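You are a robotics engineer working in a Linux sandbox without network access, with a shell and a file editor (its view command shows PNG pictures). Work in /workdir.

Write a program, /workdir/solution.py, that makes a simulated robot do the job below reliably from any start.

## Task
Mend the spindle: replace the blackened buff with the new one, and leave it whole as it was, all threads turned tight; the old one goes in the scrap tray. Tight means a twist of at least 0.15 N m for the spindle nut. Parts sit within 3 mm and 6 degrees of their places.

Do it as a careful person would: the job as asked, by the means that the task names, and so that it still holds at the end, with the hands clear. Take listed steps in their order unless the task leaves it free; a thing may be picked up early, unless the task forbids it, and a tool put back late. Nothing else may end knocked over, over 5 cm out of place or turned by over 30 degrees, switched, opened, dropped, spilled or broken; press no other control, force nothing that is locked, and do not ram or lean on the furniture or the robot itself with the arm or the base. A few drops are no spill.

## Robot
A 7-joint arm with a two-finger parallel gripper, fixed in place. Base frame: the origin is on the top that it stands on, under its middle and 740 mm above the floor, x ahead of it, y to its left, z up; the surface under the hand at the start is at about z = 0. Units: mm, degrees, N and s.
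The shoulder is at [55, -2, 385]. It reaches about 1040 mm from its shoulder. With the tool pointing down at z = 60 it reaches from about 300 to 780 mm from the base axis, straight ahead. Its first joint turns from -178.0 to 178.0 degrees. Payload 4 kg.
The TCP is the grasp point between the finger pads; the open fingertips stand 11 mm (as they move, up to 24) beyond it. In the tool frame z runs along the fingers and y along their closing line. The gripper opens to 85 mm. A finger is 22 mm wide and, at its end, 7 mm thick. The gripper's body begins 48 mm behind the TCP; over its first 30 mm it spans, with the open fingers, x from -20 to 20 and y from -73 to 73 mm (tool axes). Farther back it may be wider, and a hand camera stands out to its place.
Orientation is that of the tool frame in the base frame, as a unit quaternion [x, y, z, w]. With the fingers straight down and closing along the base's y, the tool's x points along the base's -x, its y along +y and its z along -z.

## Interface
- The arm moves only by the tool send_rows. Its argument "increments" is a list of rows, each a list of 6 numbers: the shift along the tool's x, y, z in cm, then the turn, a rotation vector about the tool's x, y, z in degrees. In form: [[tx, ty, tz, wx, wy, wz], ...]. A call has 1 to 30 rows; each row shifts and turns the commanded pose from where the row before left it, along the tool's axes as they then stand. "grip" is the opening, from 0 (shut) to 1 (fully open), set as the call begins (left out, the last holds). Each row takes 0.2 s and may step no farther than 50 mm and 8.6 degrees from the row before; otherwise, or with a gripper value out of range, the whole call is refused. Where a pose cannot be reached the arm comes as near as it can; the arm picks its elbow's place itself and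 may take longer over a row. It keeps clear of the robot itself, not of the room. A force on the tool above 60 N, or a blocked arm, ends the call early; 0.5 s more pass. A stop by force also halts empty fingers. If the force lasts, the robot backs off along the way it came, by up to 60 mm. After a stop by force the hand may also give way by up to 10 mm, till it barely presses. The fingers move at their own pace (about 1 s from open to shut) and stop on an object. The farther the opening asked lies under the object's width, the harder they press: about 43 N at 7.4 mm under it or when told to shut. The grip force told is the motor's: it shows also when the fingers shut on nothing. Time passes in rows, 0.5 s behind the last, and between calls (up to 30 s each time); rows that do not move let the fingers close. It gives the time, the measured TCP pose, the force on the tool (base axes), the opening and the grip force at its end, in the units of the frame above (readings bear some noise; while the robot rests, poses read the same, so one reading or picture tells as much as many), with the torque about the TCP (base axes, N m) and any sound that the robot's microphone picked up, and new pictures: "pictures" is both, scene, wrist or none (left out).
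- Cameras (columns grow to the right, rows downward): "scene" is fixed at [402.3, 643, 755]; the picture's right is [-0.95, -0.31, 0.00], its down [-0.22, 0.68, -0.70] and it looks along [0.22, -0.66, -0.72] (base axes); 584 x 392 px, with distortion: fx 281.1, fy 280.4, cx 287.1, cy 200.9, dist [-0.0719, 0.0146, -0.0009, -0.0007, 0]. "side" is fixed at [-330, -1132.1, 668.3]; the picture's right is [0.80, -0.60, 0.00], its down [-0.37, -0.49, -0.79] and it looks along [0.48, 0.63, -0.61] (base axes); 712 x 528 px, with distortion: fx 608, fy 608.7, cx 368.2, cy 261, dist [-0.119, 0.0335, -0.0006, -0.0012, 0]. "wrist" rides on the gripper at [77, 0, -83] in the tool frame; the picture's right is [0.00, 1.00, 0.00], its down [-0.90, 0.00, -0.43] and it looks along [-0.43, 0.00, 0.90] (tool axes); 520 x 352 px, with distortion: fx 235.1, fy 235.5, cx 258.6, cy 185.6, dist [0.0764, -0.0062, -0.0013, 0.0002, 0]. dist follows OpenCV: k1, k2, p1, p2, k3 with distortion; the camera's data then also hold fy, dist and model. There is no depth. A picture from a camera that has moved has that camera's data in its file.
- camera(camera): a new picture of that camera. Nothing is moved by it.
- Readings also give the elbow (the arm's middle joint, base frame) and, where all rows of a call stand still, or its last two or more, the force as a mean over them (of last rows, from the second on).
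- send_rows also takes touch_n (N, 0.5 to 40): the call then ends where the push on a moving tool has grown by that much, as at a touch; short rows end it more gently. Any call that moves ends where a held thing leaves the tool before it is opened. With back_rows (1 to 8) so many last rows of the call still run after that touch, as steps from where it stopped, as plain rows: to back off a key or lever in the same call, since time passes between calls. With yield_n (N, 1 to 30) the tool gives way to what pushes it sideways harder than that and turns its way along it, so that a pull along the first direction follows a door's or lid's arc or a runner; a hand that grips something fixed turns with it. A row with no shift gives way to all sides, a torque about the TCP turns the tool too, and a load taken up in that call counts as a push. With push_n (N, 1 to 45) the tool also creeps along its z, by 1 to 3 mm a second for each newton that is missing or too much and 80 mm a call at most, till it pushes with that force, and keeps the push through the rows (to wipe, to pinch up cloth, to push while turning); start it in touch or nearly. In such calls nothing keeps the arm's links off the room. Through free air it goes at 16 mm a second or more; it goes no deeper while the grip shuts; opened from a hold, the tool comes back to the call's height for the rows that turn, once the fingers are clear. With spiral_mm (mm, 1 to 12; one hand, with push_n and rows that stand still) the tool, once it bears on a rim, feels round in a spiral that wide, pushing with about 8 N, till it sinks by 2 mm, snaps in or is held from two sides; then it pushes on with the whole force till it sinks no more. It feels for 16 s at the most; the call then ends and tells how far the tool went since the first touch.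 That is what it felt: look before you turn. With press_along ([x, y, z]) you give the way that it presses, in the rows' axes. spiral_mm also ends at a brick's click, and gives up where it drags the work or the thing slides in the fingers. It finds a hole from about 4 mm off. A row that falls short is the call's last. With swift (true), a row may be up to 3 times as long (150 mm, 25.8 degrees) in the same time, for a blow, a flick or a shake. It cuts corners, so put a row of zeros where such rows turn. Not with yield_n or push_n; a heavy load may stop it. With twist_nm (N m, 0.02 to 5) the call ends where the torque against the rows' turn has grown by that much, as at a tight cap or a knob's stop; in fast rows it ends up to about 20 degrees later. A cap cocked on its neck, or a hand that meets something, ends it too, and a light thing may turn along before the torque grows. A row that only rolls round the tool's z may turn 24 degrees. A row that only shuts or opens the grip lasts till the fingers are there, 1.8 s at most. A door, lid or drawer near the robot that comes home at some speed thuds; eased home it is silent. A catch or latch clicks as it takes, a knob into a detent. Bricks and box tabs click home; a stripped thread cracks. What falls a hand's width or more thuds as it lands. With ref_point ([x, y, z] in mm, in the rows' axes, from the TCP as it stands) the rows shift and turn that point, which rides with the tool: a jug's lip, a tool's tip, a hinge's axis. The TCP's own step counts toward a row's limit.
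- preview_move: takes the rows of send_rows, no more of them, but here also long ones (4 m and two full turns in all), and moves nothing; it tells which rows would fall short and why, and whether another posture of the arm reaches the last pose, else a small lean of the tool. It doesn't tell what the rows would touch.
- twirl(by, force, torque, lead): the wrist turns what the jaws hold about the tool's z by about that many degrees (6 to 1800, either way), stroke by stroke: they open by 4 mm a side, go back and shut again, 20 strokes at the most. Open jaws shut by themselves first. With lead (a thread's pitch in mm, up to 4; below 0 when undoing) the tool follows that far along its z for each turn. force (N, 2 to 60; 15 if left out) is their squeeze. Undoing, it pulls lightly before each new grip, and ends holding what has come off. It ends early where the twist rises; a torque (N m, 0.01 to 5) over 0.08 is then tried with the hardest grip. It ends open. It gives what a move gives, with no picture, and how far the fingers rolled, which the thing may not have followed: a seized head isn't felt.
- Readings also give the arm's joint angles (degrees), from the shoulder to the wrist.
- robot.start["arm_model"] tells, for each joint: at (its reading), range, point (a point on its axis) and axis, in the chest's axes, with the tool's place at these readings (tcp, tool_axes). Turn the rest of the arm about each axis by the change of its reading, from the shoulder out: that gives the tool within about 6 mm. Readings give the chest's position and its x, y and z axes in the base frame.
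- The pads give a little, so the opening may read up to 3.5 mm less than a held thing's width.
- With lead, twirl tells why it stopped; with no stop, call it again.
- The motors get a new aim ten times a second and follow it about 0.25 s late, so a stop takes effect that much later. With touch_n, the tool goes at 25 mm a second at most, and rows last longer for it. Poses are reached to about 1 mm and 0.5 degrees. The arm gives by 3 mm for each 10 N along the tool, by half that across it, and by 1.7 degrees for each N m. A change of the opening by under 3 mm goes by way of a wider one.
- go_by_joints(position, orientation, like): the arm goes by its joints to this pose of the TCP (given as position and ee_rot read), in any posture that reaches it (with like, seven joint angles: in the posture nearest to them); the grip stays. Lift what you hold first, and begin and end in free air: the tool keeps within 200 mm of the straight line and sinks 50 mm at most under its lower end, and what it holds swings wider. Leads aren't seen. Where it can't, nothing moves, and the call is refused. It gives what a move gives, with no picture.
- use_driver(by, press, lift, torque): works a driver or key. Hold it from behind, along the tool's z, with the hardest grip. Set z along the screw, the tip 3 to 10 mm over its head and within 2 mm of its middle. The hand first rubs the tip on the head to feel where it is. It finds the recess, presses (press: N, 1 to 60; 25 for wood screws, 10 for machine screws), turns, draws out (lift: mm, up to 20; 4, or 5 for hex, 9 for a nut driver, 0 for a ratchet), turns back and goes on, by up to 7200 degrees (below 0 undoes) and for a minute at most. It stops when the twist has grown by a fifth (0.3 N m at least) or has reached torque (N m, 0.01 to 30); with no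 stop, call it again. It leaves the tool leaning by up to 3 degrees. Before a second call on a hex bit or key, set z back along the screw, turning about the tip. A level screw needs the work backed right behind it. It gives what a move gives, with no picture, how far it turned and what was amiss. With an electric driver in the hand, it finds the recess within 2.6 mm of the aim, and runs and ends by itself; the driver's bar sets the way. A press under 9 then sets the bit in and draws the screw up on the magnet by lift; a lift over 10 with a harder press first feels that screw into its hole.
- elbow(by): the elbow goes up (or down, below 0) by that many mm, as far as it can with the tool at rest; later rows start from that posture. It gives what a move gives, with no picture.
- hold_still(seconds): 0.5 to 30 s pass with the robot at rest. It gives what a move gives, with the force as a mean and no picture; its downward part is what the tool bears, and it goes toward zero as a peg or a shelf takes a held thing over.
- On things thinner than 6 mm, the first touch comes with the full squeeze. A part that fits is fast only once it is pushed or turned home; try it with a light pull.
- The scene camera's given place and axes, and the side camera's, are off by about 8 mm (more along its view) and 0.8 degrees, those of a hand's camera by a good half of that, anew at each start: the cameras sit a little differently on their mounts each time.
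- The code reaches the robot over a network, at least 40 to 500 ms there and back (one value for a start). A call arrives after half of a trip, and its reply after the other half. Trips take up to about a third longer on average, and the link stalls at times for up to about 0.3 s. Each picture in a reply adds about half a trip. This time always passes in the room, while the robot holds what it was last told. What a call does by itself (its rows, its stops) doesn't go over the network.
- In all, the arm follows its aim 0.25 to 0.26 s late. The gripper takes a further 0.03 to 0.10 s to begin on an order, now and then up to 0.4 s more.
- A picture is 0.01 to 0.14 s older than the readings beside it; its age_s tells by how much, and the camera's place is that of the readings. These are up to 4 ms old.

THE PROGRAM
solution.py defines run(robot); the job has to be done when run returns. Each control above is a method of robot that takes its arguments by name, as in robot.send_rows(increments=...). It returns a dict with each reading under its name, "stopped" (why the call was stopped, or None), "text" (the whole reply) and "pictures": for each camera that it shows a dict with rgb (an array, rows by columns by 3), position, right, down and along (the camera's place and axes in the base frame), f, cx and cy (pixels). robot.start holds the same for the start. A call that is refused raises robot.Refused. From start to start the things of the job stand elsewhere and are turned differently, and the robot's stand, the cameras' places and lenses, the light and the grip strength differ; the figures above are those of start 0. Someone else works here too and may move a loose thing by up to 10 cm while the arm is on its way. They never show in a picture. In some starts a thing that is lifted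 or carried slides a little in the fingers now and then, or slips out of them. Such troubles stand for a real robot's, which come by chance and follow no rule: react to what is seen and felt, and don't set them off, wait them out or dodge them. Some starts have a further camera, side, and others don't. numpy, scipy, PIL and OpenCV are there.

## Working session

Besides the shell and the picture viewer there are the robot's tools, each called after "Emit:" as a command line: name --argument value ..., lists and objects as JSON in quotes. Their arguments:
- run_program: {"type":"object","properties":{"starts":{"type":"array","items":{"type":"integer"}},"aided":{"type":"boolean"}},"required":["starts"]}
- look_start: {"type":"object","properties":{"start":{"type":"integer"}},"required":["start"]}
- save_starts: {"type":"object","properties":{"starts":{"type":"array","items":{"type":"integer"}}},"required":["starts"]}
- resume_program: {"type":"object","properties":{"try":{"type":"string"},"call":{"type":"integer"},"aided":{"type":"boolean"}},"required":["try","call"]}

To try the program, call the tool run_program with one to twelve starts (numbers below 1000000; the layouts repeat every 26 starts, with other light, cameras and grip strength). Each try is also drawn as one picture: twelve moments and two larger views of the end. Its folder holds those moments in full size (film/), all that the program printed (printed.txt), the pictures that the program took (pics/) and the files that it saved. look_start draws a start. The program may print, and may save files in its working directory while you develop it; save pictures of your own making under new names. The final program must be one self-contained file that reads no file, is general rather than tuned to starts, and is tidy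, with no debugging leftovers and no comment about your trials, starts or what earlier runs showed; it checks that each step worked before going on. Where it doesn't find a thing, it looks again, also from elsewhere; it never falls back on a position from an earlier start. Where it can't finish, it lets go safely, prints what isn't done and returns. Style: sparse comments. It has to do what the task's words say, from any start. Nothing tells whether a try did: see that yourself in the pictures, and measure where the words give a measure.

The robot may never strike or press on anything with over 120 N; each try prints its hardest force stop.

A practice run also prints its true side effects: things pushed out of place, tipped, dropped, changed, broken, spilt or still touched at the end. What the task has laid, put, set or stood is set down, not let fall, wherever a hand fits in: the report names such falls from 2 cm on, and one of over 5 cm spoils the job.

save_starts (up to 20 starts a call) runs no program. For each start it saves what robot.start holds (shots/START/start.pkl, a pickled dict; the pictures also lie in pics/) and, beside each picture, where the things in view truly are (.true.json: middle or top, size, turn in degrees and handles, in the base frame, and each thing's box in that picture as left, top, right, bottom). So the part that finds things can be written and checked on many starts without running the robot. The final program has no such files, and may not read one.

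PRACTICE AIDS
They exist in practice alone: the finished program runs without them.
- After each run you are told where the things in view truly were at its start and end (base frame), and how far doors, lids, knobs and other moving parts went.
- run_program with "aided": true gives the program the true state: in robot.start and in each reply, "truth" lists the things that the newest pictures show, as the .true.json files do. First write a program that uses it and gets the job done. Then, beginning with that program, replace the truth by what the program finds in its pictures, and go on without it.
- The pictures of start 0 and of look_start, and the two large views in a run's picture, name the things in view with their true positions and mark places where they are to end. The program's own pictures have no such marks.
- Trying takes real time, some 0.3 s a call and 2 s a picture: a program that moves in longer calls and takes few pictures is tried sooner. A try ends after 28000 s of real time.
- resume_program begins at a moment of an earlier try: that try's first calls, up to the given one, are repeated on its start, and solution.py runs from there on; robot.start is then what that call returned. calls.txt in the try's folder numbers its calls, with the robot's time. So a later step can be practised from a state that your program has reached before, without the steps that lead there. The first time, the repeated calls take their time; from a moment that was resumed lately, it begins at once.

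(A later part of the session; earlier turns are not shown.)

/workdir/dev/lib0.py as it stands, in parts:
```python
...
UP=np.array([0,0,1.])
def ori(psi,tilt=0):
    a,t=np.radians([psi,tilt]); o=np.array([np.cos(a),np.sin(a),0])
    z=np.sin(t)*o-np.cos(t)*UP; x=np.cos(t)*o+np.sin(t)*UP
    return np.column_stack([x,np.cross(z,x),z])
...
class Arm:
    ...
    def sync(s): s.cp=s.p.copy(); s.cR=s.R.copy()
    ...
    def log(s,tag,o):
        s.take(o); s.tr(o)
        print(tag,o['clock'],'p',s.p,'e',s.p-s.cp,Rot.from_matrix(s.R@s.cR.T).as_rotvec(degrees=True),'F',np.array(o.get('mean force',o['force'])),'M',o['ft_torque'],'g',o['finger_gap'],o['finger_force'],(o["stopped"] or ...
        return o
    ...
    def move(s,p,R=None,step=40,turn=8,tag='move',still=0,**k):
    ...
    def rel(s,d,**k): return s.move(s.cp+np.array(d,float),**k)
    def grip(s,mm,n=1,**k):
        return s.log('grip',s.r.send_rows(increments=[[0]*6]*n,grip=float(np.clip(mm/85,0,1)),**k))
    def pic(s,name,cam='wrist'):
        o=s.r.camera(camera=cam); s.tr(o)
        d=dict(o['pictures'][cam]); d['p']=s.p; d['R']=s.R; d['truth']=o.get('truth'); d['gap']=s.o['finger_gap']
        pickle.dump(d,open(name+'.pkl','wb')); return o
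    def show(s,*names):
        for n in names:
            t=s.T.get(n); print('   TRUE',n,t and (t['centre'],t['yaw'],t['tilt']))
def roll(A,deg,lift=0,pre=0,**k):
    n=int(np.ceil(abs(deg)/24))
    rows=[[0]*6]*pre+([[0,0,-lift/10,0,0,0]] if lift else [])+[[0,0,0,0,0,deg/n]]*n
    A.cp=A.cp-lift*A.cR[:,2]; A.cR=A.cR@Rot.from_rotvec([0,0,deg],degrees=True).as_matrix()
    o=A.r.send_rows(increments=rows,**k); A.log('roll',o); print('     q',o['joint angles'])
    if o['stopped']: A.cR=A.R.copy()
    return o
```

View /workdir/z.png

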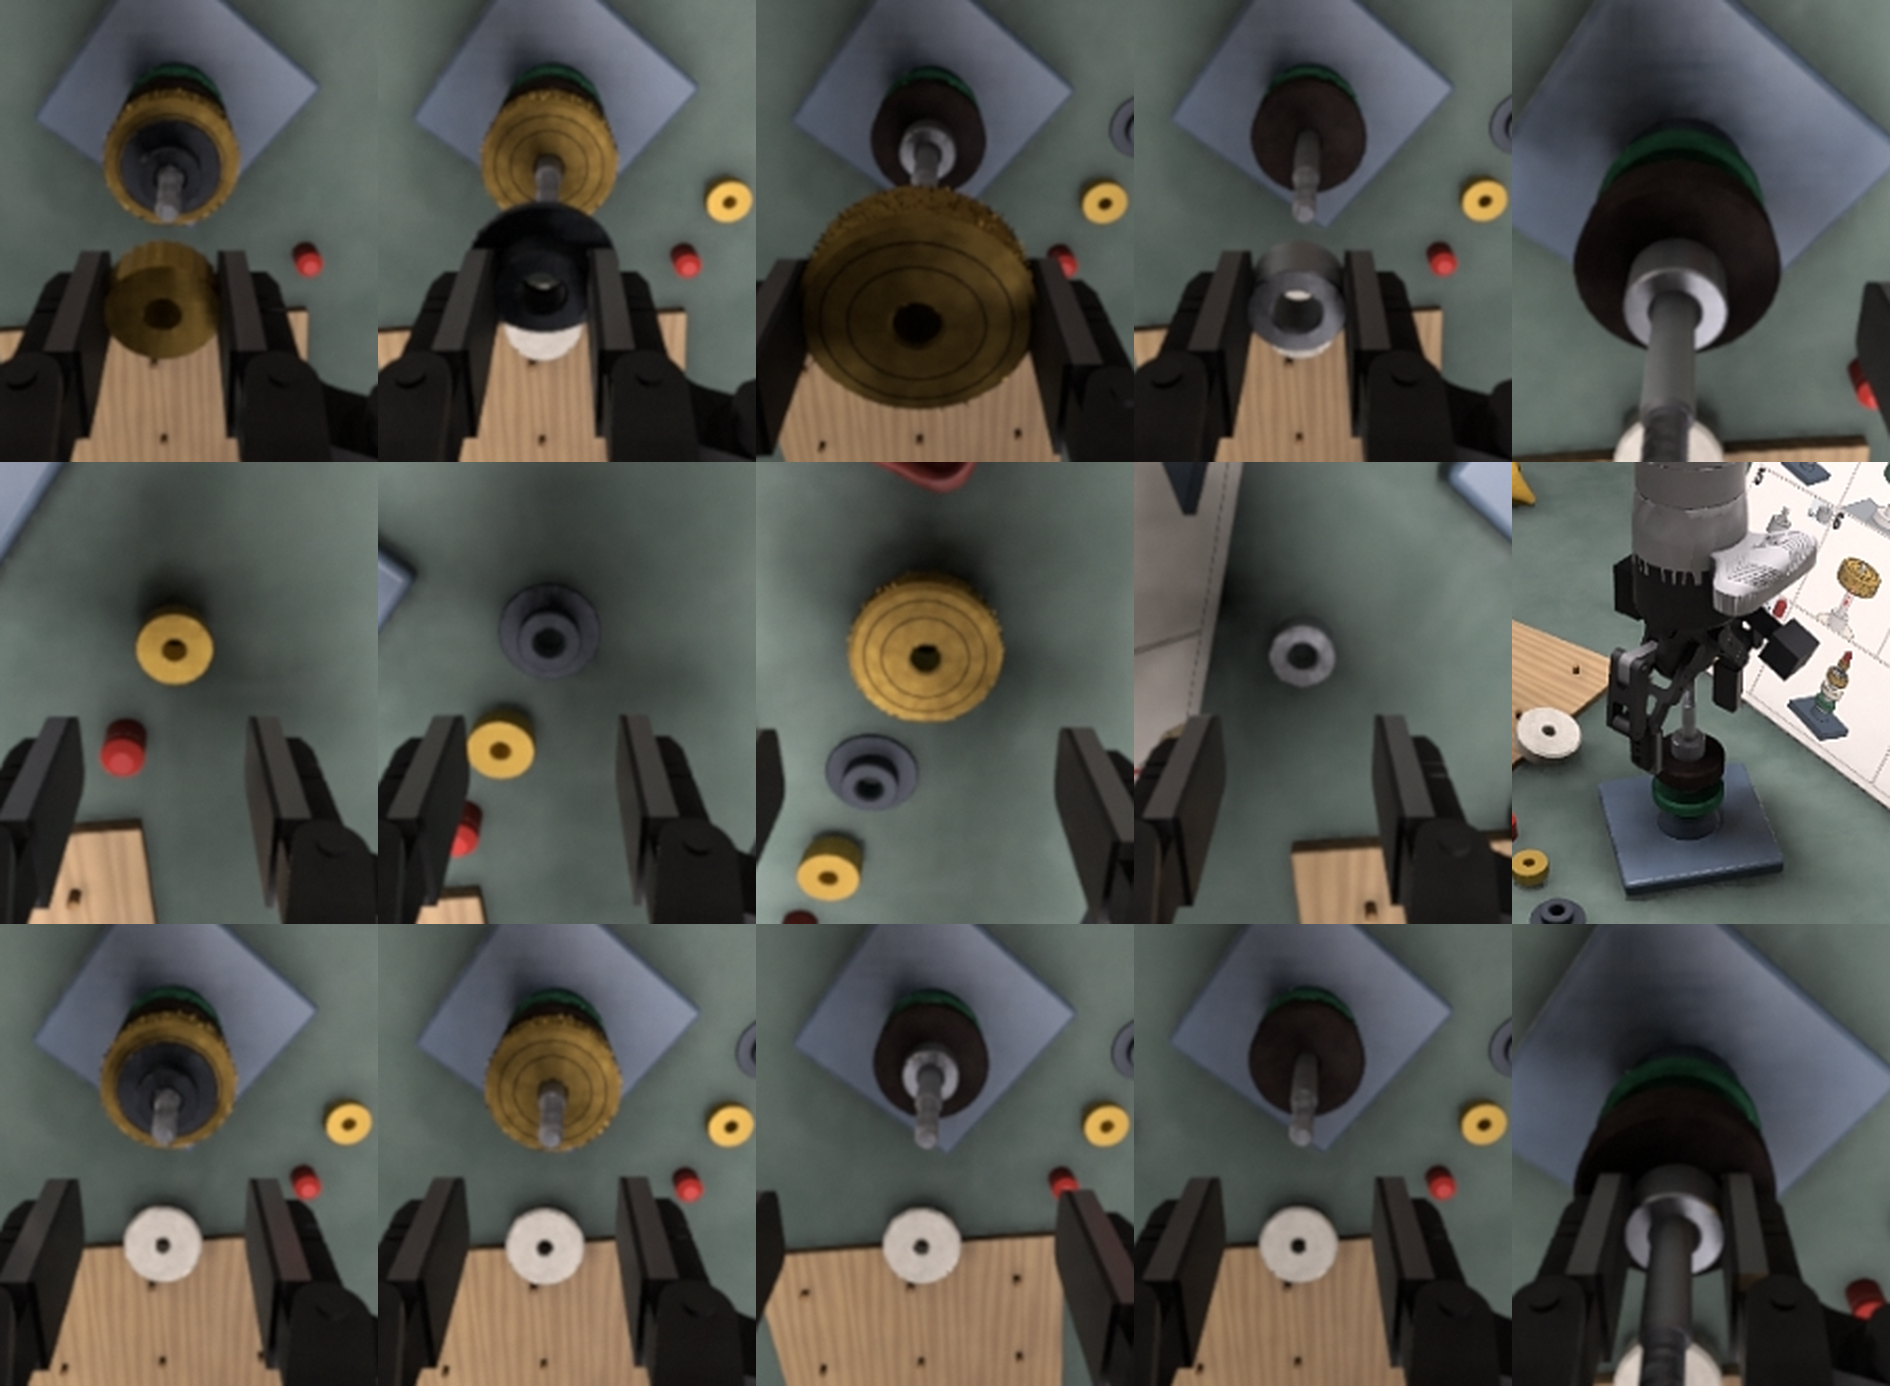

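```bash
cd /workdir/dev && tail -1 ../runs/007_start0/calls.txt; cat > e6.py <<'E'
def run(robot):
    A=Arm(robot)
    S=np.array([130,-566,0.])
    psi=np.degrees(np.arctan2(S[1],S[0])); R=ori(psi); out=R[:,0]; lat=R[:,1]; RT=ori(psi,35)
    A.cp=S+[0,0,215]; A.cR=R
    A.move(S-2*out+[0,0,200],RT,grip=70/85); A.pic('t0')
    A.move(S-2*out+[0,0,91],step=8,touch_n=5); A.pic('t1'); A.pic('t1s','side'); A.grip(44)
    A.rel([0,0,100],step=8); A.pic('h_old'); A.show('blackened buff')
    T=np.array([43,-777,0.])
    A.move(T+[0,0,190]); A.move(T+[0,0,40]); A.move(T+[0,0,20],step=2,touch_n=3); A.pic('t2s','side'); A.grip(62); A.rel([0,0,100]); A.pic('p_old'); A.show('blackened buff')
    A.move(T+[0,0,220]); B=np.array([104,-414,0.])
    A.move(B+[0,0,220],ori(-72)); A.move(B+[0,0,90],grip=1); A.pic('n0')
    A.grip(70); A.move(B+[0,0,33],step=5,touch_n=4); A.grip(44); A.rel([0,0,40]); A.pic('h_new'); A.show('buff')
    P=np.array([240,-560,0.])
    A.move(B+[0,0,100]); A.move(P+[0,0,100]);A.move(P+[0,0,45]); A.move(P+[0,0,15],step=2,touch_n=3); A.grip(70); A.rel([0,0,70]); A.pic('p_new'); A.show('buff')
    P=np.array(A.T['buff']['centre']); P[2]=0
    A.move(P-2*out+[0,0,90],RT); A.pic('p_new2'); A.move(P-2*out+[0,0,25.5],step=5,touch_n=4); A.grip(44)
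    A.rel([0,0,175]); A.move(S-2*out+[0,0,200]); A.pic('h_new2'); A.show('buff')
    def insert(name,xy,zfree,zend):
        A.move(xy+[0,0,zfree]); A.pic('i_'+name); A.show(name)
        o=A.move(xy+[0,0,zend],step=4,touch_n=6); A.rel([0,0,0],still=2); A.pic('j_'+name); A.show(name)
        if A.p[2]>zend+8:
            o=robot.send_rows(increments=[[0]*6]*3,push_n=8,spiral_mm=4,press_along=[float(v) for v in A.R.T@-UP]); A.log('spiral',o); print(o['text'][-400:]); A.sync(); A.show(name)
            xy=A.p*[1,1,0]
            o=A.move(xy+[0,0,zend],step=4,touch_n=6); A.rel([0,0,0],still=2); A.pic('k_'+name); A.show(name)
    insert('buff',S-2*out+2.5*lat,186,88)
    A.grip(66); A.move(S-2*out+[0,0,200]); A.move(S+[0,0,215],R); A.pic('s_buff'); A.show('buff')
    def fetch(name,P,z,w):
        P=np.array([*P,0.])
        A.move(P+[0,0,215],R,grip=(w+20)/85); A.move(P+[0,0,z+10]); A.move(P+[0,0,z],step=5); A.grip(w-9); A.move(P+[0,0,215]); A.move(S+[0,0,215])
    def leave(name,w):
        A.grip(w+12); A.move(S+[0,0,215]); A.pic('s2_'+name); A.show(name)
    fetch('wheel spacer',(240,-469),25.5,24); insert('wheel spacer',S+2.5*out,186,106); leave('wheel spacer',24)
    fetch('stitched cotton wheel',(-9,-646),24,52); insert('stitched cotton wheel',S+3.5*lat,184,117); leave('stitched cotton wheel',52)
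    fetch('clamp flange',(0,-580),30,24); insert('clamp flange',S-1.5*out,190,141); leave('clamp flange',24)
    fetch('spindle nut',(10,-530),26,27); insert('spindle nut',S+1.5*out,186,156)
E
cat lib0.py e6.py > ../solution.py
```

```text
101 202.1 s camera
```

Emit:
resume_program --try "007_start0" --call 101 --aided true

```text
start 0: the program ran to its end; ended at 389 s after 112 calls; force stops 0; side effects: spindle nut is still touched; picture: runs/008_start0/film.png
truly, at the start (base frame, mm): spindle stand middle [130.0, -566.0, 77.0], turned -116.0 degrees; green abrasive wheel middle [130.0, -566.0, 46.0], turned -116.0 degrees; buff middle [104.0, -414.0, 15.0], turned 135.0 degrees; stitched cotton wheel middle [130.0, -566.0, 105.0], turned -116.0 degrees; clamp flange middle [130.0, -566.0, 120.0], turned -116.0 degrees; spindle nut middle [130.0, -566.0, 134.0], turned -116.0 degrees; tip cap middle [130.0, -566.0, 153.0], turned -116.0 degrees; blackened buff middle [130.0, -566.0, 74.0], turned -116.0 degrees; worn tray top [43.0, -777.0, 4.0], turned -102.0 degrees; spindle leaflet middle [367.0, -573.0, 133.0], turned -91.0 degrees; spares board middle [79.0, -294.0, 9.0], turned -72.0 degrees
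truly, at the end (base frame, mm): spindle stand middle [130.0, -566.0, 77.0], turned -116.0 degrees; green abrasive wheel middle [130.0, -566.0, 46.0], turned -116.0 degrees; buff middle [130.0, -566.0, 74.0], turned 136.0 degrees; wheel spacer middle [130.0, -567.0, 89.0], turned -115.0 degrees; stitched cotton wheel middle [130.0, -566.0, 105.0], turned -115.0 degrees; clamp flange middle [130.0, -566.0, 120.0], turned -116.0 degrees; spindle nut middle [130.0, -566.0, 142.0], turned 132.0 degrees; tip cap middle [20.0, -480.0, 10.0], turned -116.0 degrees; blackened buff middle [43.0, -779.0, 12.0], turned -116.0 degrees; worn tray top [43.0, -777.0, 4.0], turned -102.0 degrees; spindle leaflet middle [374.0, -572.0, 133.0], turned -92.0 degrees; scrap tray middle [43.0, -777.0, 15.0], turned -102.0 degrees; spares board middle [79.0, -294.0, 9.0], turned -72.0 degrees
0. ] F [ 0.9  0.2 -0.3] M [0.01, -0.01, 0.05] g 35.7 0.1  
   TRUE clamp flange ([130.0, -565.0, 120.0], -116.0, 0)
move 363.2 p [   8.3 -529.   216. ] e [-1.7  1.   1. ] [-0.2 -0.1  0. ] F [-0.3  0.   0.1] M [0.03, -0.04, -0.01] g 46.8 0.0  
move 364.9 p [   7.6 -529.1   34. ] e [-2.4  0.9 -2. ] [-0.2 -0.   0. ] F [-0.9  1.  -0.6] M [0.0, -0.02, 0.0] g 46.8 0.2  
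move 366.1 p [   9.  -528.5   25.3] e [-1.   1.5 -0.7] [-0.2 -0.   0. ] F [ 0.3 -0.1  0.4] M [-0.03, 0.03, 0.02] g 46.8 0.0  
grip 367.6 p [   9.  -528.4   24.9] e [-1.   1.6 -1.1] [-0.2 -0.   0. ] F [-0.3 -0.  -0.4] M [-0.01, 0.0, 0.01] g 26.7 36.0  
move 369.4 p [  10.3 -528.9  215. ] e [0.3 1.1 0. ] [-0.2 -0.   0. ] F [ 0.3 -0.6 -1.5] M [0.03, 0.01, 0.0] g 26.7 35.5  
move 371.0 p [ 127.9 -564.3  214.2] e [-2.1  1.7 -0.8] [-0.1  0.1  0. ] F [-0.3  0.6 -0.8] M [0.0, -0.01, 0.03] g 26.7 35.5  
move 371.9 p [ 128.6 -564.3  186.2] e [-1.7  3.2  0.2] [-0.2 -0.   0. ] F [-0.6 -0.1 -0.6] M [-0.04, 0.02, 0.05] g 26.7 35.8  
   TRUE spindle nut ([130.0, -566.0, 169.0], 133.0, 0)
move 373.9 p [ 129.7 -564.9  177.6] e [-0.6  2.6 21.6] [-0.2 -0.   0. ] F [ 0.   0.7 -0.4] M [0.01, -0.01, 0.0] g 26.7 36.0 stopped in row 5: the force on the tool changed by as much as was aske 
move 375.3 p [ 129.7 -564.9  177.6] e [0. 0. 0.] [-0.2 -0.   0. ] F [ 0.1  0.4 -0.4] M [0.02, 0.0, 0.0] g 26.7 35.4  
   TRUE spindle nut ([130.0, -567.0, 160.0], 133.0, 0)
spiral 385.2 p [ 129.6 -564.2  158.7] e [ -0.1   0.7 -18.9] [-1.3 -0.5 -0.3] F [0.2 2.  6.1] M [0.0, -0.03, -0.05] g 26.7 35.0 stopped in row 3: it sank and bears again, or is held from two sides;  {'the tool went since the first touch': [-0.1, 0.3, -0.3]}
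56.6, 57.6, 52.5, 81.2, 131.2, -63.9, -140.2]
elbow: [250.5, -306.2, 604.3]
joints allow a turn about the tool's z of: [40.0, -340.0]
the tool went since the first touch: [-0.1, 0.3, -0.3]
chest position: [-0.1, 0.1, 384.8]
chest axes: [[1.0, 0.0, 0.0], [0.0, 1.0, 0.0], [0.0, 0.0, 1.0]]
stopped in row 3: it sank and bears again, or is held from two sides; the commanded pose is now the measured one
   TRUE spindle nut ([130.0, -566.0, 142.0], 132.0, 0)
move 386.7 p [ 129.6 -564.2  158.7] e [0.  0.  2.7] [ 0.1  0.1 -0. ] F [ 0.4 -0.9  0.8] M [-0.01, -0.05, 0.0] g 26.7 35.6 stopped in row 1: the force on the tool changed by as much as was aske 
move 388.0 p [ 129.6 -564.2  158.7] e [0. 0. 0.] [ 0.1  0.1 -0. ] F [0.3 0.2 0.3] M [-0.04, -0.06, -0.02] g 26.7 35.4  
   TRUE spindle nut ([130.0, -566.0, 142.0], 132.0, 0)
```

```bash
cd /workdir; cut -c1-260 $(ls -d runs/* | tail -1)/printed.txt | grep -E -A1 "grip|stopped|TRUE|heard|reach|spiral" | grep -v '^--' | sed 's/the force on the tool changed by as much as was aske//' | cut -c1-200
```

```text
grip 213.1 p [ 129.2 -563.6   91.4] e [-0.4  0.5  0.4] [0.2 0.  0.1] F [0.4 0.5 0.3] M [0.0, -0.01, -0.02] g 53.6 36.9  
move 216.4 p [ 129.1 -563.3  190.6] e [-0.5  0.8 -0.4] [0.1 0.1 0.1] F [-0.5  0.   0.6] M [0.01, 0.02, -0.03] g 53.6 37.8  
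   TRUE blackened buff ([130.0, -566.0, 173.0], -116.0, 1)
move 219.5 p [  43.5 -776.1  190.5] e [0.5 0.9 0.5] [-0.   0.1 -0. ] F [-0.8  0.2 -0.3] M [-0.02, 0.04, -0.02] g 53.6 37.3  
move 224.4 p [  41.6 -776.3   29.6] e [-1.4  0.7  9.6] [ 0. -0.  0.] F [ 0.5 -0.6 -0.2] M [0.01, -0.05, -0.03] g 53.6 37.0 stopped in row 9:  
grip 226.7 p [  42.8 -776.2   29.6] e [1.2 0.1 0. ] [0.1 0.  0.1] F [ 0.   0.  -0.1] M [0.03, -0.01, 0.01] g 62.5 0.1  
move 228.0 p [  42.6 -777.2  128.6] e [ 1.  -0.9 -1. ] [0.1 0.  0.1] F [ 0.  -0.1 -0.6] M [-0.05, 0.0, 0.0] g 62.5 0.0  
   TRUE blackened buff ([43.0, -779.0, 12.0], -116.0, 0)
move 229.7 p [  43.2 -774.3  218.3] e [ 0.2  2.7 -1.7] [ 0.1 -0.  -0.1] F [-0.6 -0.2 -0.5] M [0.03, 0.03, 0.0] g 62.5 0.1  
grip 235.7 p [ 104.4 -414.2   90. ] e [ 0.4 -0.2  0. ] [-0.1  0.1 -0. ] F [0.1 0.  0.3] M [0.01, -0.03, 0.02] g 70.5 0.1  
move 238.9 p [ 105.2 -413.9   30.7] e [ 1.2  0.1 -2.3] [-0.1  0.1 -0. ] F [0.5 0.5 0.1] M [0.0, 0.0, -0.02] g 70.5 0.0  
grip 241.0 p [ 105.1 -414.1   31.1] e [ 1.1 -0.1 -1.9] [-0.1  0.1 -0. ] F [-0.1  0.   0.1] M [-0.01, 0.04, 0.0] g 53.2 42.0  
move 242.1 p [ 104.7 -413.5   70.9] e [ 0.7  0.5 -2.1] [-0.1  0.1 -0. ] F [0.  0.2 0.5] M [0.0, 0.02, 0.0] g 53.2 42.4  
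   TRUE buff ([104.0, -413.0, 55.0], 136.0, 18)
move 243.4 p [ 103.2 -415.3   97.9] e [-0.8 -1.3 -2.1] [-0.1  0.1 -0. ] F [-0.2  0.2 -0.5] M [0.0, -0.04, -0.01] g 53.2 42.2  
move 248.9 p [ 240.3 -560.3   31.5] e [ 0.3 -0.3 16.5] [-0.1  0.1  0.1] F [-0.3  0.1 -0.5] M [0.01, 0.02, 0.01] g 53.2 42.5 stopped in row 8:  
grip 250.2 p [ 240.5 -560.5   32. ] e [ 0.2 -0.2  0.5] [-0.1  0.1  0.1] F [-0.8 -0.   0.4] M [0.0, -0.04, 0.02] g 70.4 0.0  
move 251.4 p [ 240.1 -559.2  101.1] e [-0.2  1.1 -0.4] [-0.1  0.1  0.1] F [-0.4 -0.4  0.3] M [-0.02, -0.04, 0.0] g 70.8 0.1  
   TRUE buff ([239.0, -557.0, 8.0], 136.0, 0)
move 255.4 p [ 239.4 -555.4   88.8] e [ 0.8 -0.3 -1.2] [0.2 0.1 0.2] F [ 0.1 -0.9 -0.1] M [-0.03, -0.01, -0.01] g 70.8 0.1  
move 259.5 p [ 240.1 -556.6   29.5] e [ 1.5 -1.5  4. ] [0.2 0.1 0.3] F [ 1.2 -2.1  0.8] M [-0.03, -0.06, 0.05] g 70.4 0.1 stopped in row 13: the force on the tool changed by as much as was ask 
grip 262.2 p [ 239.5 -555.6   29.6] e [-0.6  1.   0.1] [-0.  -0.1  0. ] F [-0.1 -0.1  0. ] M [-0.01, 0.02, 0.04] g 52.5 42.0  
move 264.7 p [ 241.2 -554.3  202.4] e [ 1.1  2.3 -2.1] [0.2 0.  0.1] F [ 0.1 -0.8 -0.1] M [0.0, 0.04, -0.04] g 52.5 41.6  
   TRUE buff ([127.0, -564.0, 178.0], 135.0, 0)
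move 268.2 p [ 126.  -562.9  186.5] e [-1.1  1.7  0.5] [ 0.2 -0.  -0.1] F [ 0.4 -0.1  0. ] M [0.03, 0.0, 0.04] g 52.5 41.8  
   TRUE buff ([126.0, -565.0, 165.0], 135.0, 0)
move 269.9 p [ 126.4 -563.5  183.7] e [-0.7  1.1 95.7] [ 0.2 -0.1  0.1] F [-0.3  0.2 -0.1] M [0.02, -0.02, 0.01] g 52.5 42.0 stopped in row 3:  
move 271.3 p [ 126.2 -563.6  183.8] e [-0.2 -0.1  0.1] [ 0.2 -0.  -0.1] F [0.8 0.3 0. ] M [-0.01, -0.02, -0.02] g 52.5 42.3  
   TRUE buff ([127.0, -566.0, 163.0], 135.0, 0)
spiral 280.7 p [ 128.9 -564.5  152.7] e [  2.5  -1.  -31. ] [ 0.4 -0.3 -0.1] F [2.7 0.7 5.8] M [0.02, 0.02, 0.0] g 52.5 42.2 stopped in row 3: it sank and bears again, or is held from two sides;  {'th
1.8, 45.8, 35.3, 117.9, 60.2, -30.8, -62.6]
stopped in row 3: it sank and bears again, or is held from two sides; the commanded pose is now the measured one
   TRUE buff ([129.0, -566.0, 132.0], 135.0, 0)
move 282.0 p [ 129.1 -564.5  152.4] e [ 0.2  0.  64.4] [0. 0. 0.] F [-0.2  0.9 -0.6] M [-0.01, -0.01, -0.01] g 52.5 41.4 stopped in row 2:  
move 283.3 p [ 129.1 -564.5  152.5] e [0.  0.  0.1] [0. 0. 0.] F [ 0.2  0.1 -0.5] M [0.02, -0.01, 0.01] g 52.5 41.9  
   TRUE buff ([130.0, -566.0, 132.0], 135.0, 0)
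grip 284.9 p [ 129.  -565.   153.1] e [-0.1 -0.5  0.7] [-0.1 -0.1  0. ] F [ 0.6  0.1 -0.3] M [-0.01, 0.0, -0.01] g 65.8 0.0  
move 286.0 p [ 129.6 -563.7  199.6] e [ 0.   0.4 -0.4] [0. 0. 0.] F [ 0.6 -0.1  0. ] M [-0.01, 0.01, 0.0] g 65.8 0.0  
   TRUE buff ([130.0, -566.0, 74.0], 135.0, 0)
move 291.2 p [ 237.8 -468.9  214.4] e [-2.2  0.1 -0.6] [-0.1  0.1 -0.3] F [ 0.2  0.  -0.2] M [0.0, -0.02, 0.01] g 44.1 0.1  
grip 297.0 p [ 240.3 -470.7   27.1] e [ 0.3 -1.7  1.6] [-0.1  0.1 -0.3] F [0.  0.  0.1] M [-0.03, -0.02, -0.01] g 24.0 42.4  
move 299.5 p [ 238.  -469.9  215. ] e [-2.  -0.9  0. ] [-0.1 -0.1 -0.3] F [ 0.6  0.1 -0.2] M [0.0, -0.04, 0.02] g 24.0 42.5  
   TRUE wheel spacer ([129.0, -568.0, 166.0], -116.0, 0)
move 307.8 p [ 130.3 -568.3  109. ] e [-0.3  0.1  3. ] [-0.1 -0.1 -0.3] F [0.3 0.8 0.9] M [0.0, 0.01, 0.04] g 24.0 42.1 stopped in row 20: the force on the tool changed by as much as was ask 
move 309.1 p [ 130.3 -568.3  109. ] e [0. 0. 0.] [-0.1  0.1 -0.3] F [0.2 0.2 0.1] M [0.0, -0.01, 0.0] g 24.0 41.8  
   TRUE wheel spacer ([130.0, -566.0, 89.0], -116.0, 0)
grip 310.6 p [ 130.6 -569.5  108.8] e [ 0.3 -1.2 -0.2] [-0.1  0.1 -0.3] F [-0.3  0.3 -0.1] M [0.03, 0.0, 0.0] g 37.0 0.1  
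move 312.1 p [ 130.6 -564.5  214.8] e [ 0.6  1.5 -0.2] [-0.1  0.1 -0.1] F [-0.6 -0.4  1.1] M [0.02, -0.04, 0.0] g 37.0 0.2  
   TRUE wheel spacer ([130.0, -566.0, 89.0], -116.0, 0)
move 314.2 p [  -8.5 -645.6  214.6] e [ 0.5  0.4 -0.4] [ 0.  -0.2 -0.2] F [ 0.2 -1.1  0.9] M [0.05, 0.02, -0.02] g 72.8 0.0  
grip 318.8 p [  -8.7 -647.2   23.9] e [ 0.3 -1.2 -0.1] [-0.1  0.1 -0.2] F [-0.3  0.1  0.3] M [-0.01, 0.01, -0.04] g 53.6 41.3  
move 320.6 p [  -9.4 -645.6  214.6] e [-0.4  0.4 -0.4] [ 0.   0.  -0.2] F [-0.4  0.9 -1.1] M [-0.01, 0.01, 0.05] g 53.6 41.2  
   TRUE stitched cotton wheel ([126.0, -565.0, 170.0], -115.0, 0)
move 325.4 p [ 126.5 -566.3  178.5] e [-0.1  0.5 61.5] [-0.1 -0.1 -0.2] F [0.1 0.3 0.6] M [0.03, -0.02, -0.04] g 53.6 41.3 stopped in row 4:  
move 326.7 p [ 126.6 -566.4  178.5] e [ 0.1 -0.1  0. ] [-0.1 -0.1 -0.2] F [-0.2  0.1  0.3] M [0.01, 0.0, 0.03] g 53.6 40.9  
   TRUE stitched cotton wheel ([126.0, -565.0, 164.0], -115.0, 0)
spiral 336.2 p [ 130.2 -566.8  119.9] e [  3.7  -0.5 -58.6] [ 0.1 -0.6 -0. ] F [0.8 0.7 4.1] M [-0.01, 0.02, 0.0] g 53.6 40.6 stopped in row 3: it sank and bears again, or is held from two sides;  {'t
8.8, 61.0, 49.0, 79.8, 130.6, -61.7, -140.2]
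stopped in row 3: it sank and bears again, or is held from two sides; the commanded pose is now the measured one
   TRUE stitched cotton wheel ([130.0, -566.0, 105.0], -115.0, 1)
move 337.2 p [ 130.2 -566.9  119.9] e [ 0.  -0.1  2.9] [-0.1 -0.1 -0. ] F [0.1 2.2 5.5] M [0.07, 0.05, 0.03] g 53.6 40.8  
   TRUE stitched cotton wheel ([130.0, -566.0, 105.0], -115.0, 1)
grip 340.4 p [ 130.1 -566.8  119.8] e [-0.1  0.   2.8] [0. 0. 0.] F [0.1 0.1 0.1] M [-0.02, 0.02, 0.01] g 64.4 0.1  
move 341.8 p [ 129.8 -566.1  214.1] e [-0.2 -0.1 -0.9] [-0.2 -0.  -0. ] F [-0.2 -0.2 -0.2] M [0.01, -0.01, 0.0] g 64.4 0.0  
   TRUE stitched cotton wheel ([130.0, -566.0, 105.0], -115.0, 0)
move 343.7 p [  -0.5 -578.8  215.1] e [-0.5  1.2  0.1] [ 0.  -0.2  0. ] F [0.  0.7 1. ] M [0.02, 0.04, 0.0] g 44.6 0.0  
grip 348.7 p [  -0.2 -580.    30. ] e [-0.2  0.   0. ] [0. 0. 0.] F [0.1 0.  0.2] M [0.02, 0.01, 0.0] g 24.0 41.5  
move 350.5 p [  -1.  -578.5  213.7] e [-1.   1.5 -1.3] [ 0.1 -0.1  0. ] F [-0.5  0.2 -1.6] M [0.0, 0.02, -0.02] g 24.0 42.3  
   TRUE clamp flange ([128.0, -565.0, 165.0], -116.0, 0)
move 357.2 p [ 130.  -565.6  144.4] e [ 0.3 -1.1  3.4] [-0.2 -0.   0. ] F [ 1.1 -2.2 -0.4] M [-0.02, -0.01, 0.02] g 24.0 42.0 stopped in row 13: the force on the tool changed by as much as was ask 
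move 358.6 p [ 130.  -565.5  144.4] e [0.  0.1 0. ] [-0.2 -0.   0. ] F [ 1.2 -3.1  0.5] M [-0.04, -0.03, 0.02] g 24.0 41.9  
   TRUE clamp flange ([130.0, -565.0, 120.0], -116.0, 0)
grip 360.1 p [ 129.2 -564.6  144.1] e [-0.8  1.  -0.3] [-0.2 -0.   0. ] F [ 0.5 -0.6 -0.1] M [-0.02, 0.0, 0.02] g 35.7 0.0  
move 361.2 p [ 130.  -563.8  216.2] e [0.  2.2 1.2] [-0.3 -0.   0. ] F [ 0.9  0.2 -0.3] M [0.01, -0.01, 0.05] g 35.7 0.1  
   TRUE clamp flange ([130.0, -565.0, 120.0], -116.0, 0)
move 363.2 p [   8.3 -529.   216. ] e [-1.7  1.   1. ] [-0.2 -0.1  0. ] F [-0.3  0.   0.1] M [0.03, -0.04, -0.01] g 46.8 0.0  
grip 367.6 p [   9.  -528.4   24.9] e [-1.   1.6 -1.1] [-0.2 -0.   0. ] F [-0.3 -0.  -0.4] M [-0.01, 0.0, 0.01] g 26.7 36.0  
move 369.4 p [  10.3 -528.9  215. ] e [0.3 1.1 0. ] [-0.2 -0.   0. ] F [ 0.3 -0.6 -1.5] M [0.03, 0.01, 0.0] g 26.7 35.5  
   TRUE spindle nut ([130.0, -566.0, 169.0], 133.0, 0)
move 373.9 p [ 129.7 -564.9  177.6] e [-0.6  2.6 21.6] [-0.2 -0.   0. ] F [ 0.   0.7 -0.4] M [0.01, -0.01, 0.0] g 26.7 36.0 stopped in row 5:  
move 375.3 p [ 129.7 -564.9  177.6] e [0. 0. 0.] [-0.2 -0.   0. ] F [ 0.1  0.4 -0.4] M [0.02, 0.0, 0.0] g 26.7 35.4  
   TRUE spindle nut ([130.0, -567.0, 160.0], 133.0, 0)
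spiral 385.2 p [ 129.6 -564.2  158.7] e [ -0.1   0.7 -18.9] [-1.3 -0.5 -0.3] F [0.2 2.  6.1] M [0.0, -0.03, -0.05] g 26.7 35.0 stopped in row 3: it sank and bears again, or is held from two sides;  {'
56.6, 57.6, 52.5, 81.2, 131.2, -63.9, -140.2]
stopped in row 3: it sank and bears again, or is held from two sides; the commanded pose is now the measured one
   TRUE spindle nut ([130.0, -566.0, 142.0], 132.0, 0)
move 386.7 p [ 129.6 -564.2  158.7] e [0.  0.  2.7] [ 0.1  0.1 -0. ] F [ 0.4 -0.9  0.8] M [-0.01, -0.05, 0.0] g 26.7 35.6 stopped in row 1:  
move 388.0 p [ 129.6 -564.2  158.7] e [0. 0. 0.] [ 0.1  0.1 -0. ] F [0.3 0.2 0.3] M [-0.04, -0.06, -0.02] g 26.7 35.4  
   TRUE spindle nut ([130.0, -566.0, 142.0], 132.0, 0)
```

```bash
cd /workdir/dev && tail -1 ../runs/008_start0/calls.txt; cat > e7.py <<'E'
def run(robot):
    A=Arm(robot)
    S=np.array([130,-566,0.])
    psi=np.degrees(np.arctan2(S[1],S[0])); R=ori(psi); out=R[:,0]; lat=R[:,1]; RT=ori(psi,35)
    A.grip(40); A.move(S+[0,0,300],R); A.show('spindle nut')
    o=robot.go_by_joints(position=[130,-566,300],orientation=[float(v) for v in Rot.from_matrix(R).as_quat()],like=[-82,40,0,67,0,73,0]); A.log('gbj',o); print(o['joint angles'])
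    A.move(S+[0,0,200]); A.move(S+[0,0,160],step=10); A.pic('n0')
    roll(A,-90)
    def st(deg,**k): 
        o=roll(A,deg,**k); A.pic('x'); A.show('spindle nut'); return o
    for i in range(15):
        o=roll(A,180,lift=-2,pre=1,grip=23.5/85,twist_nm=.12)
        if i<3 or i>9: A.pic('x'); A.show('spindle nut')
        if o['stopped']: break
        roll(A,-180,lift=2-.625,pre=1,grip=36/85)
    A.rel([0,0,0],still=2)
    A.grip(36); roll(A,-60); A.grip(0)
    for i in range(10):
        o=roll(A,2); 
        if abs(o['ft_torque'][2])>.4: break
    A.pic('x'); A.show('spindle nut')
    A.grip(40); A.move(S+[0,0,215],R)
    P=np.array([20,-480,0.])
    A.move(P+[0,0,215]); A.move(P+[0,0,36]); A.move(P+[0,0,26.5],step=5); A.grip(0); A.move(P+[0,0,215]); A.move(S+[0,0,215])
    A.move(S+1.5*out+[0,0,187]); A.pic('i_cap'); A.show('tip cap')
    o=A.move(S+1.5*out+[0,0,166],step=3,touch_n=4); A.pic('j_cap'); A.show('tip cap')
    o=robot.send_rows(increments=[[0]*6]*3,push_n=20,spiral_mm=3); A.log('spiral',o); print(o['stopped']); A.sync(); A.pic('k_cap'); A.show('tip cap')
    A.rel([0,0,0],still=2); A.rel([0,0,2],still=2); A.rel([0,0,2],still=2); A.rel([0,0,1],still=2); A.grip(40); A.rel([0,0,80]); A.pic('end'); A.show('tip cap')
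E
cat lib0.py e7.py > ../solution.py
```

```text
213 388.3 s camera
```

Emit:
resume_program --try "008_start0" --call 213 --aided true

```text
start 0: the program ran to its end; ended at 544 s after 69 calls; force stops 0; side effects: none; picture: runs/009_start0/film.png
truly, at the start (base frame, mm): spindle stand middle [130.0, -566.0, 77.0], turned -116.0 degrees; green abrasive wheel middle [130.0, -566.0, 46.0], turned -116.0 degrees; buff middle [104.0, -414.0, 15.0], turned 135.0 degrees; stitched cotton wheel middle [130.0, -566.0, 105.0], turned -116.0 degrees; clamp flange middle [130.0, -566.0, 120.0], turned -116.0 degrees; spindle nut middle [130.0, -566.0, 134.0], turned -116.0 degrees; tip cap middle [130.0, -566.0, 153.0], turned -116.0 degrees; blackened buff middle [130.0, -566.0, 74.0], turned -116.0 degrees; worn tray top [43.0, -777.0, 4.0], turned -102.0 degrees; spindle leaflet middle [367.0, -573.0, 133.0], turned -91.0 degrees; spares board middle [79.0, -294.0, 9.0], turned -72.0 degrees
truly, at the end (base frame, mm): spindle stand middle [130.0, -566.0, 77.0], turned -116.0 degrees; green abrasive wheel middle [130.0, -566.0, 46.0], turned -116.0 degrees; buff middle [130.0, -566.0, 74.0], turned 135.0 degrees; wheel spacer middle [130.0, -567.0, 89.0], turned -115.0 degrees; stitched cotton wheel middle [130.0, -566.0, 105.0], turned -115.0 degrees; clamp flange middle [130.0, -566.0, 120.0], turned -116.0 degrees; spindle nut middle [130.0, -566.0, 134.0], turned 132.0 degrees; tip cap middle [130.0, -566.0, 155.0], turned -122.0 degrees; blackened buff middle [43.0, -779.0, 12.0], turned -116.0 degrees; worn tray top [43.0, -777.0, 4.0], turned -102.0 degrees; spindle leaflet middle [374.0, -572.0, 133.0], turned -92.0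 degrees; scrap tray middle [43.0, -777.0, 15.0], turned -102.0 degrees; spares board middle [79.0, -294.0, 9.0], turned -72.0 degrees
6] e [-0.6  0.6  1.6] [-0.  -0.4  0.5] F [ 0.1 -0.1  0.2] M [0.02, 0.03, -0.01] g 40.0 0.0  
move 518.1 p [  20.  -480.4  216.6] e [ 0.  -0.4  1.6] [-0.3 -0.5  0.3] F [-0.2 -0.2  0.2] M [-0.01, 0.01, -0.02] g 40.0 0.1  
move 519.8 p [  17.9 -481.4   38.6] e [-2.1 -1.4  2.6] [-0.  -0.4  0.3] F [-0.3 -0.5 -0.7] M [0.02, -0.02, 0.03] g 40.0 0.0  
move 521.0 p [  18.4 -480.9   28.4] e [-1.6 -0.9  1.9] [-0.1 -0.5  0.3] F [0.  0.4 0.5] M [-0.02, -0.01, 0.04] g 40.0 0.0  
grip 522.5 p [  18.5 -480.8   28.4] e [-1.5 -0.8  1.9] [-0.1 -0.5  0.3] F [ 0.1  0.  -0.2] M [0.01, 0.0, 0.03] g 17.1 42.9  
move 524.5 p [  16.4 -480.6  217.2] e [-3.6 -0.6  2.2] [-0.1 -0.3  0.3] F [0.8 0.5 0.2] M [-0.02, 0.01, 0.0] g 17.1 42.8  
move 526.0 p [ 127.5 -564.7  215.1] e [-2.5  1.3  0.1] [ 0.  -0.2  0.3] F [-0.8  0.  -0.6] M [-0.01, -0.02, 0.03] g 17.1 43.5  
move 527.0 p [ 127.6 -567.2  189.2] e [-2.7  0.3  2.2] [-0.1 -0.3  0.3] F [ 0.5 -0.2  0.8] M [0.01, -0.01, 0.0] g 17.1 42.4  
   TRUE tip cap ([128.0, -567.0, 171.0], -118.0, 0)
move 529.0 p [ 128.4 -568.6  182.8] e [-1.9 -1.1 16.8] [ 0.  -0.3  0.3] F [ 0.  -0.9  0.5] M [0.03, 0.01, -0.05] g 17.1 42.4 stopped in row 4: the force on the tool changed by as much as was aske 
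   TRUE tip cap ([128.0, -568.0, 165.0], -118.0, 0)
spiral 535.1 p [ 129.9 -566.3  171.5] e [  1.5   2.3 -11.3] [-0.5 -0.8  0.6] F [1.  0.9 8.2] M [0.01, -0.04, 0.01] g 17.1 43.0 stopped in row 3: it sank and bears again, or is held from two sides;  {'the tool went since the first touch': [1.5, 2.5, -11.1], 'heard': 'snap'}
stopped in row 3: it sank and bears again, or is held from two sides; the commanded pose is now the measured one
   TRUE tip cap ([130.0, -566.0, 153.0], -120.0, 0)
move 536.9 p [ 129.9 -566.2  171.5] e [0.  0.1 0. ] [0. 0. 0.] F [0.1 0.5 0.6] M [-0.03, -0.06, 0.02] g 17.1 43.1  
move 538.2 p [ 129.9 -566.2  171.6] e [ 0.   0.1 -1.9] [0. 0. 0.] F [ 0.2 -0.8 -4.5] M [-0.09, 0.02, 0.0] g 17.1 42.4  
move 539.6 p [ 129.8 -566.4  175.8] e [-0.1 -0.1  0.3] [0. 0. 0.] F [-0.1  0.2  0.1] M [0.03, -0.01, -0.02] g 17.1 42.4  {'heard': 'pop'}
move 540.9 p [ 130.  -566.   177.5] e [0.1 0.3 1. ] [0. 0. 0.] F [-0.  -0.1 -0.2] M [0.03, 0.02, -0.02] g 17.1 42.7  
grip 542.3 p [ 130.1 -565.9  177.4] e [0.2 0.4 0.9] [0. 0. 0.] F [-0.1 -0.1  0.1] M [0.0, 0.02, -0.01] g 40.3 0.0  
move 543.4 p [ 128.9 -566.4  255.1] e [-1.  -0.1 -1.4] [-0.1 -0.1 -0.1] F [-0.1 -0.3 -1.1] M [-0.02, -0.01, -0.01] g 40.3 0.1  
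   TRUE tip cap ([130.0, -566.0, 155.0], -122.0, 0)
```

```bash
cd /workdir; cut -c1-330 $(ls -d runs/* | tail -1)/printed.txt | grep -v '^     q' | grep -vE 'g 3[56]\.[0-9] 0' | sed 's/the force on the tool changed by as much as was aske//'
```

```text
grip 389.6 p [ 129.7 -564.   158.7] e [ 0.  -0.1  0. ] [0. 0. 0.] F [-0.   0.1  0. ] M [-0.02, -0.02, -0.01] g 39.9 0.1  
move 391.1 p [ 131.5 -565.3  299.9] e [ 1.5  0.7 -0.1] [-0.3  0.2  0.1] F [-0.2 -0.2 -1. ] M [0.01, 0.01, -0.03] g 39.9 0.1  
   TRUE spindle nut ([130.0, -566.0, 142.0], 132.0, 0)
gbj 401.5 p [ 130.1 -565.4  299.3] e [ 0.1  0.6 -0.7] [-0.3 -0.2 -0. ] F [ 0.4  0.4 -0.1] M [-0.01, 0.03, 0.02] g 39.9 0.0  
[-84.6, 40.0, -2.9, 68.3, 1.9, 71.5, 4.7]
move 402.9 p [ 129.6 -566.   200.1] e [-0.4  0.   0.1] [ 0.1  0.1 -0. ] F [ 0.4 -0.7  0.3] M [-0.02, -0.02, -0.03] g 39.9 0.2  
move 404.4 p [ 129.2 -566.   159.6] e [-0.8  0.  -0.4] [ 0.2  0.  -0. ] F [ 0.2  0.4 -0.6] M [0.03, -0.03, -0.01] g 39.9 0.1  
roll 406.8 p [ 130.3 -566.5  159.7] e [ 0.3 -0.5 -0.3] [0.1 0.  0. ] F [ 0.   0.4 -0.4] M [0.04, 0.07, -0.04] g 39.9 0.0  
roll 410.5 p [ 130.1 -566.1  158.6] e [ 0.1 -0.1  0.6] [-0.2  0.1 -0.4] F [0.5 3.5 2.4] M [0.12, 0.0, 0.03] g 26.6 16.5  
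   TRUE spindle nut ([130.0, -566.0, 141.0], -48.0, 0)
roll 418.4 p [ 131.  -565.8  158. ] e [1.  0.2 0.6] [-0.1 -0.  -0.1] F [0.3 4.  2.1] M [0.05, -0.02, 0.03] g 26.8 16.6  
   TRUE spindle nut ([130.0, -566.0, 140.0], 133.0, 0)
roll 426.8 p [ 130.4 -565.9  157.8] e [0.4 0.1 1.1] [-0.3 -0.  -0.3] F [0.4 3.  0.6] M [0.13, 0.07, 0.01] g 27.0 16.3  
   TRUE spindle nut ([130.0, -566.0, 140.0], -48.0, 0)
roll 434.4 p [ 130.3 -566.1  157. ] e [ 0.3 -0.1  0.9] [-0.1 -0.  -0.3] F [-0.1  3.8  0.8] M [0.0, -0.11, 0.02] g 26.9 16.2  
roll 442.0 p [ 130.4 -566.   156.5] e [0.4 0.  1. ] [-0.2 -0.1  0.3] F [-0.4  2.3  1.5] M [0.03, -0.06, 0.01] g 27.0 15.8  
roll 449.3 p [ 130.2 -566.1  155.7] e [ 0.2 -0.1  0.8] [-0.1 -0.2 -0.2] F [-0.5  4.1  1.2] M [0.02, -0.1, -0.01] g 26.7 16.6  
roll 457.9 p [ 130.4 -566.   156.3] e [0.4 0.  2.1] [ 0.  -0.1 -0.2] F [-0.4  3.4  2. ] M [0.11, 0.03, 0.03] g 27.0 16.8  
roll 465.6 p [ 129.2 -566.2  156.1] e [-0.8 -0.2  2.5] [-0.2  0.1 -0.2] F [-0.6  3.8  3.4] M [-0.03, -0.04, 0.04] g 26.9 16.3  
roll 473.3 p [ 129.9 -566.1  155.2] e [-0.1 -0.1  2.2] [-0.1 -0.2  0. ] F [-1.4  2.8  2.4] M [0.07, -0.03, 0.01] g 26.6 17.0  
roll 481.9 p [ 130.4 -565.8  154.4] e [0.4 0.2 2. ] [-0.1 -0.1 -0.3] F [-2.7  3.4  1.9] M [-0.03, -0.02, 0.07] g 26.5 16.4  
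roll 490.3 p [ 129.1 -566.3  153.2] e [-0.9 -0.3  1.4] [-0.2 -0.1 -0.5] F [-2.7  1.6  1.8] M [-0.08, 0.03, 0.01] g 26.8 16.4  
   TRUE spindle nut ([130.0, -566.0, 135.0], -48.0, 0)
roll 498.1 p [ 128.8 -566.6  152.2] e [-1.2 -0.6  1.1] [-0.1 -0.1 12.6] F [0.1 1.  0.2] M [0.02, 0.03, -0.18] g 27.3 18.7 stopped in row 10: the torque grew by the amount asked; the commanded  
   TRUE spindle nut ([130.0, -566.0, 134.0], 139.0, 0)
move 499.9 p [ 128.8 -566.6  152.2] e [-1.2 -0.6  1.1] [-0.   0.   0.1] F [-2.2 -1.1 -0. ] M [-0.03, 0.08, -0.18] g 27.3 17.6  
grip 504.8 p [ 130.1 -566.8  152.2] e [ 0.1 -0.8  1.1] [-0.2 -0.1  0.2] F [ 1.4 -0.3  0.2] M [0.0, -0.03, 0.0] g 27.7 42.8  
roll 505.7 p [ 130.  -566.6  152. ] e [ 0.  -0.6  0.9] [-0.3 -0.5  0.5] F [ 2.7 -1.4 -0.1] M [-0.02, -0.06, 0.02] g 27.7 43.0  
roll 506.7 p [ 130.1 -566.2  152. ] e [ 0.1 -0.2  0.9] [-0.3 -0.5  0.7] F [ 2.9 -0.6  0.3] M [-0.01, -0.04, 0.07] g 27.3 42.1  
roll 507.6 p [ 130.2 -566.2  152. ] e [ 0.2 -0.2  0.9] [-0.  -0.3  0.6] F [ 3.   1.  -0.6] M [-0.02, -0.01, 0.22] g 27.3 42.9  
roll 508.6 p [ 130.2 -566.1  152. ] e [ 0.2 -0.1  0.9] [ 0.  -0.3  1. ] F [ 2.1  0.2 -1.4] M [0.0, 0.01, 0.29] g 26.9 42.8  
roll 509.5 p [ 130.2 -566.   151.9] e [0.2 0.  0.8] [ 0.  -0.3  0.8] F [ 2.6 -0.6  0. ] M [-0.02, 0.01, 0.29] g 26.9 42.8  
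roll 510.5 p [ 130.2 -566.   151.9] e [0.2 0.  0.8] [-0.1 -0.3  0.8] F [2.4 1.  0.3] M [-0.01, 0.05, 0.26] g 26.9 42.9  
roll 511.4 p [ 130.2 -566.   151.9] e [0.2 0.  0.8] [-0.1 -0.2  0.9] F [3.4 0.  0.4] M [-0.02, 0.04, 0.29] g 26.9 42.9  
roll 512.4 p [ 130.2 -566.2  151.9] e [ 0.2 -0.2  0.8] [ 0.1 -0.3  0.9] F [ 3.5 -0.2 -0.5] M [0.02, -0.02, 0.41] g 27.3 42.6  
   TRUE spindle nut ([130.0, -566.0, 134.0], 132.0, 0)
grip 514.8 p [ 130.1 -566.2  151.9] e [ 0.1 -0.2  0.8] [ 0.1 -0.3  0.9] F [0.2 0.2 0.3] M [-0.03, -0.02, 0.01] g 40.0 0.1  
move 516.5 p [ 129.4 -565.4  216.6] e [-0.6  0.6  1.6] [-0.  -0.4  0.5] F [ 0.1 -0.1  0.2] M [0.02, 0.03, -0.01] g 40.0 0.0  
move 518.1 p [  20.  -480.4  216.6] e [ 0.  -0.4  1.6] [-0.3 -0.5  0.3] F [-0.2 -0.2  0.2] M [-0.01, 0.01, -0.02] g 40.0 0.1  
move 519.8 p [  17.9 -481.4   38.6] e [-2.1 -1.4  2.6] [-0.  -0.4  0.3] F [-0.3 -0.5 -0.7] M [0.02, -0.02, 0.03] g 40.0 0.0  
move 521.0 p [  18.4 -480.9   28.4] e [-1.6 -0.9  1.9] [-0.1 -0.5  0.3] F [0.  0.4 0.5] M [-0.02, -0.01, 0.04] g 40.0 0.0  
grip 522.5 p [  18.5 -480.8   28.4] e [-1.5 -0.8  1.9] [-0.1 -0.5  0.3] F [ 0.1  0.  -0.2] M [0.01, 0.0, 0.03] g 17.1 42.9  
move 524.5 p [  16.4 -480.6  217.2] e [-3.6 -0.6  2.2] [-0.1 -0.3  0.3] F [0.8 0.5 0.2] M [-0.02, 0.01, 0.0] g 17.1 42.8  
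move 526.0 p [ 127.5 -564.7  215.1] e [-2.5  1.3  0.1] [ 0.  -0.2  0.3] F [-0.8  0.  -0.6] M [-0.01, -0.02, 0.03] g 17.1 43.5  
move 527.0 p [ 127.6 -567.2  189.2] e [-2.7  0.3  2.2] [-0.1 -0.3  0.3] F [ 0.5 -0.2  0.8] M [0.01, -0.01, 0.0] g 17.1 42.4  
   TRUE tip cap ([128.0, -567.0, 171.0], -118.0, 0)
move 529.0 p [ 128.4 -568.6  182.8] e [-1.9 -1.1 16.8] [ 0.  -0.3  0.3] F [ 0.  -0.9  0.5] M [0.03, 0.01, -0.05] g 17.1 42.4 stopped in row 4:  
   TRUE tip cap ([128.0, -568.0, 165.0], -118.0, 0)
spiral 535.1 p [ 129.9 -566.3  171.5] e [  1.5   2.3 -11.3] [-0.5 -0.8  0.6] F [1.  0.9 8.2] M [0.01, -0.04, 0.01] g 17.1 43.0 stopped in row 3: it sank and bears again, or is held from two sides;  {'the tool went since the first touch': [1.5, 2.5, -11.1], 'heard': 'snap'}
stopped in row 3: it sank and bears again, or is held from two sides; the commanded pose is now the measured one
   TRUE tip cap ([130.0, -566.0, 153.0], -120.0, 0)
move 536.9 p [ 129.9 -566.2  171.5] e [0.  0.1 0. ] [0. 0. 0.] F [0.1 0.5 0.6] M [-0.03, -0.06, 0.02] g 17.1 43.1  
move 538.2 p [ 129.9 -566.2  171.6] e [ 0.   0.1 -1.9] [0. 0. 0.] F [ 0.2 -0.8 -4.5] M [-0.09, 0.02, 0.0] g 17.1 42.4  
move 539.6 p [ 129.8 -566.4  175.8] e [-0.1 -0.1  0.3] [0. 0. 0.] F [-0.1  0.2  0.1] M [0.03, -0.01, -0.02] g 17.1 42.4  {'heard': 'pop'}
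move 540.9 p [ 130.  -566.   177.5] e [0.1 0.3 1. ] [0. 0. 0.] F [-0.  -0.1 -0.2] M [0.03, 0.02, -0.02] g 17.1 42.7  
grip 542.3 p [ 130.1 -565.9  177.4] e [0.2 0.4 0.9] [0. 0. 0.] F [-0.1 -0.1  0.1] M [0.0, 0.02, -0.01] g 40.3 0.0  
move 543.4 p [ 128.9 -566.4  255.1] e [-1.  -0.1 -1.4] [-0.1 -0.1 -0.1] F [-0.1 -0.3 -1.1] M [-0.02, -0.01, -0.01] g 40.3 0.1  
   TRUE tip cap ([130.0, -566.0, 155.0], -122.0, 0)
```

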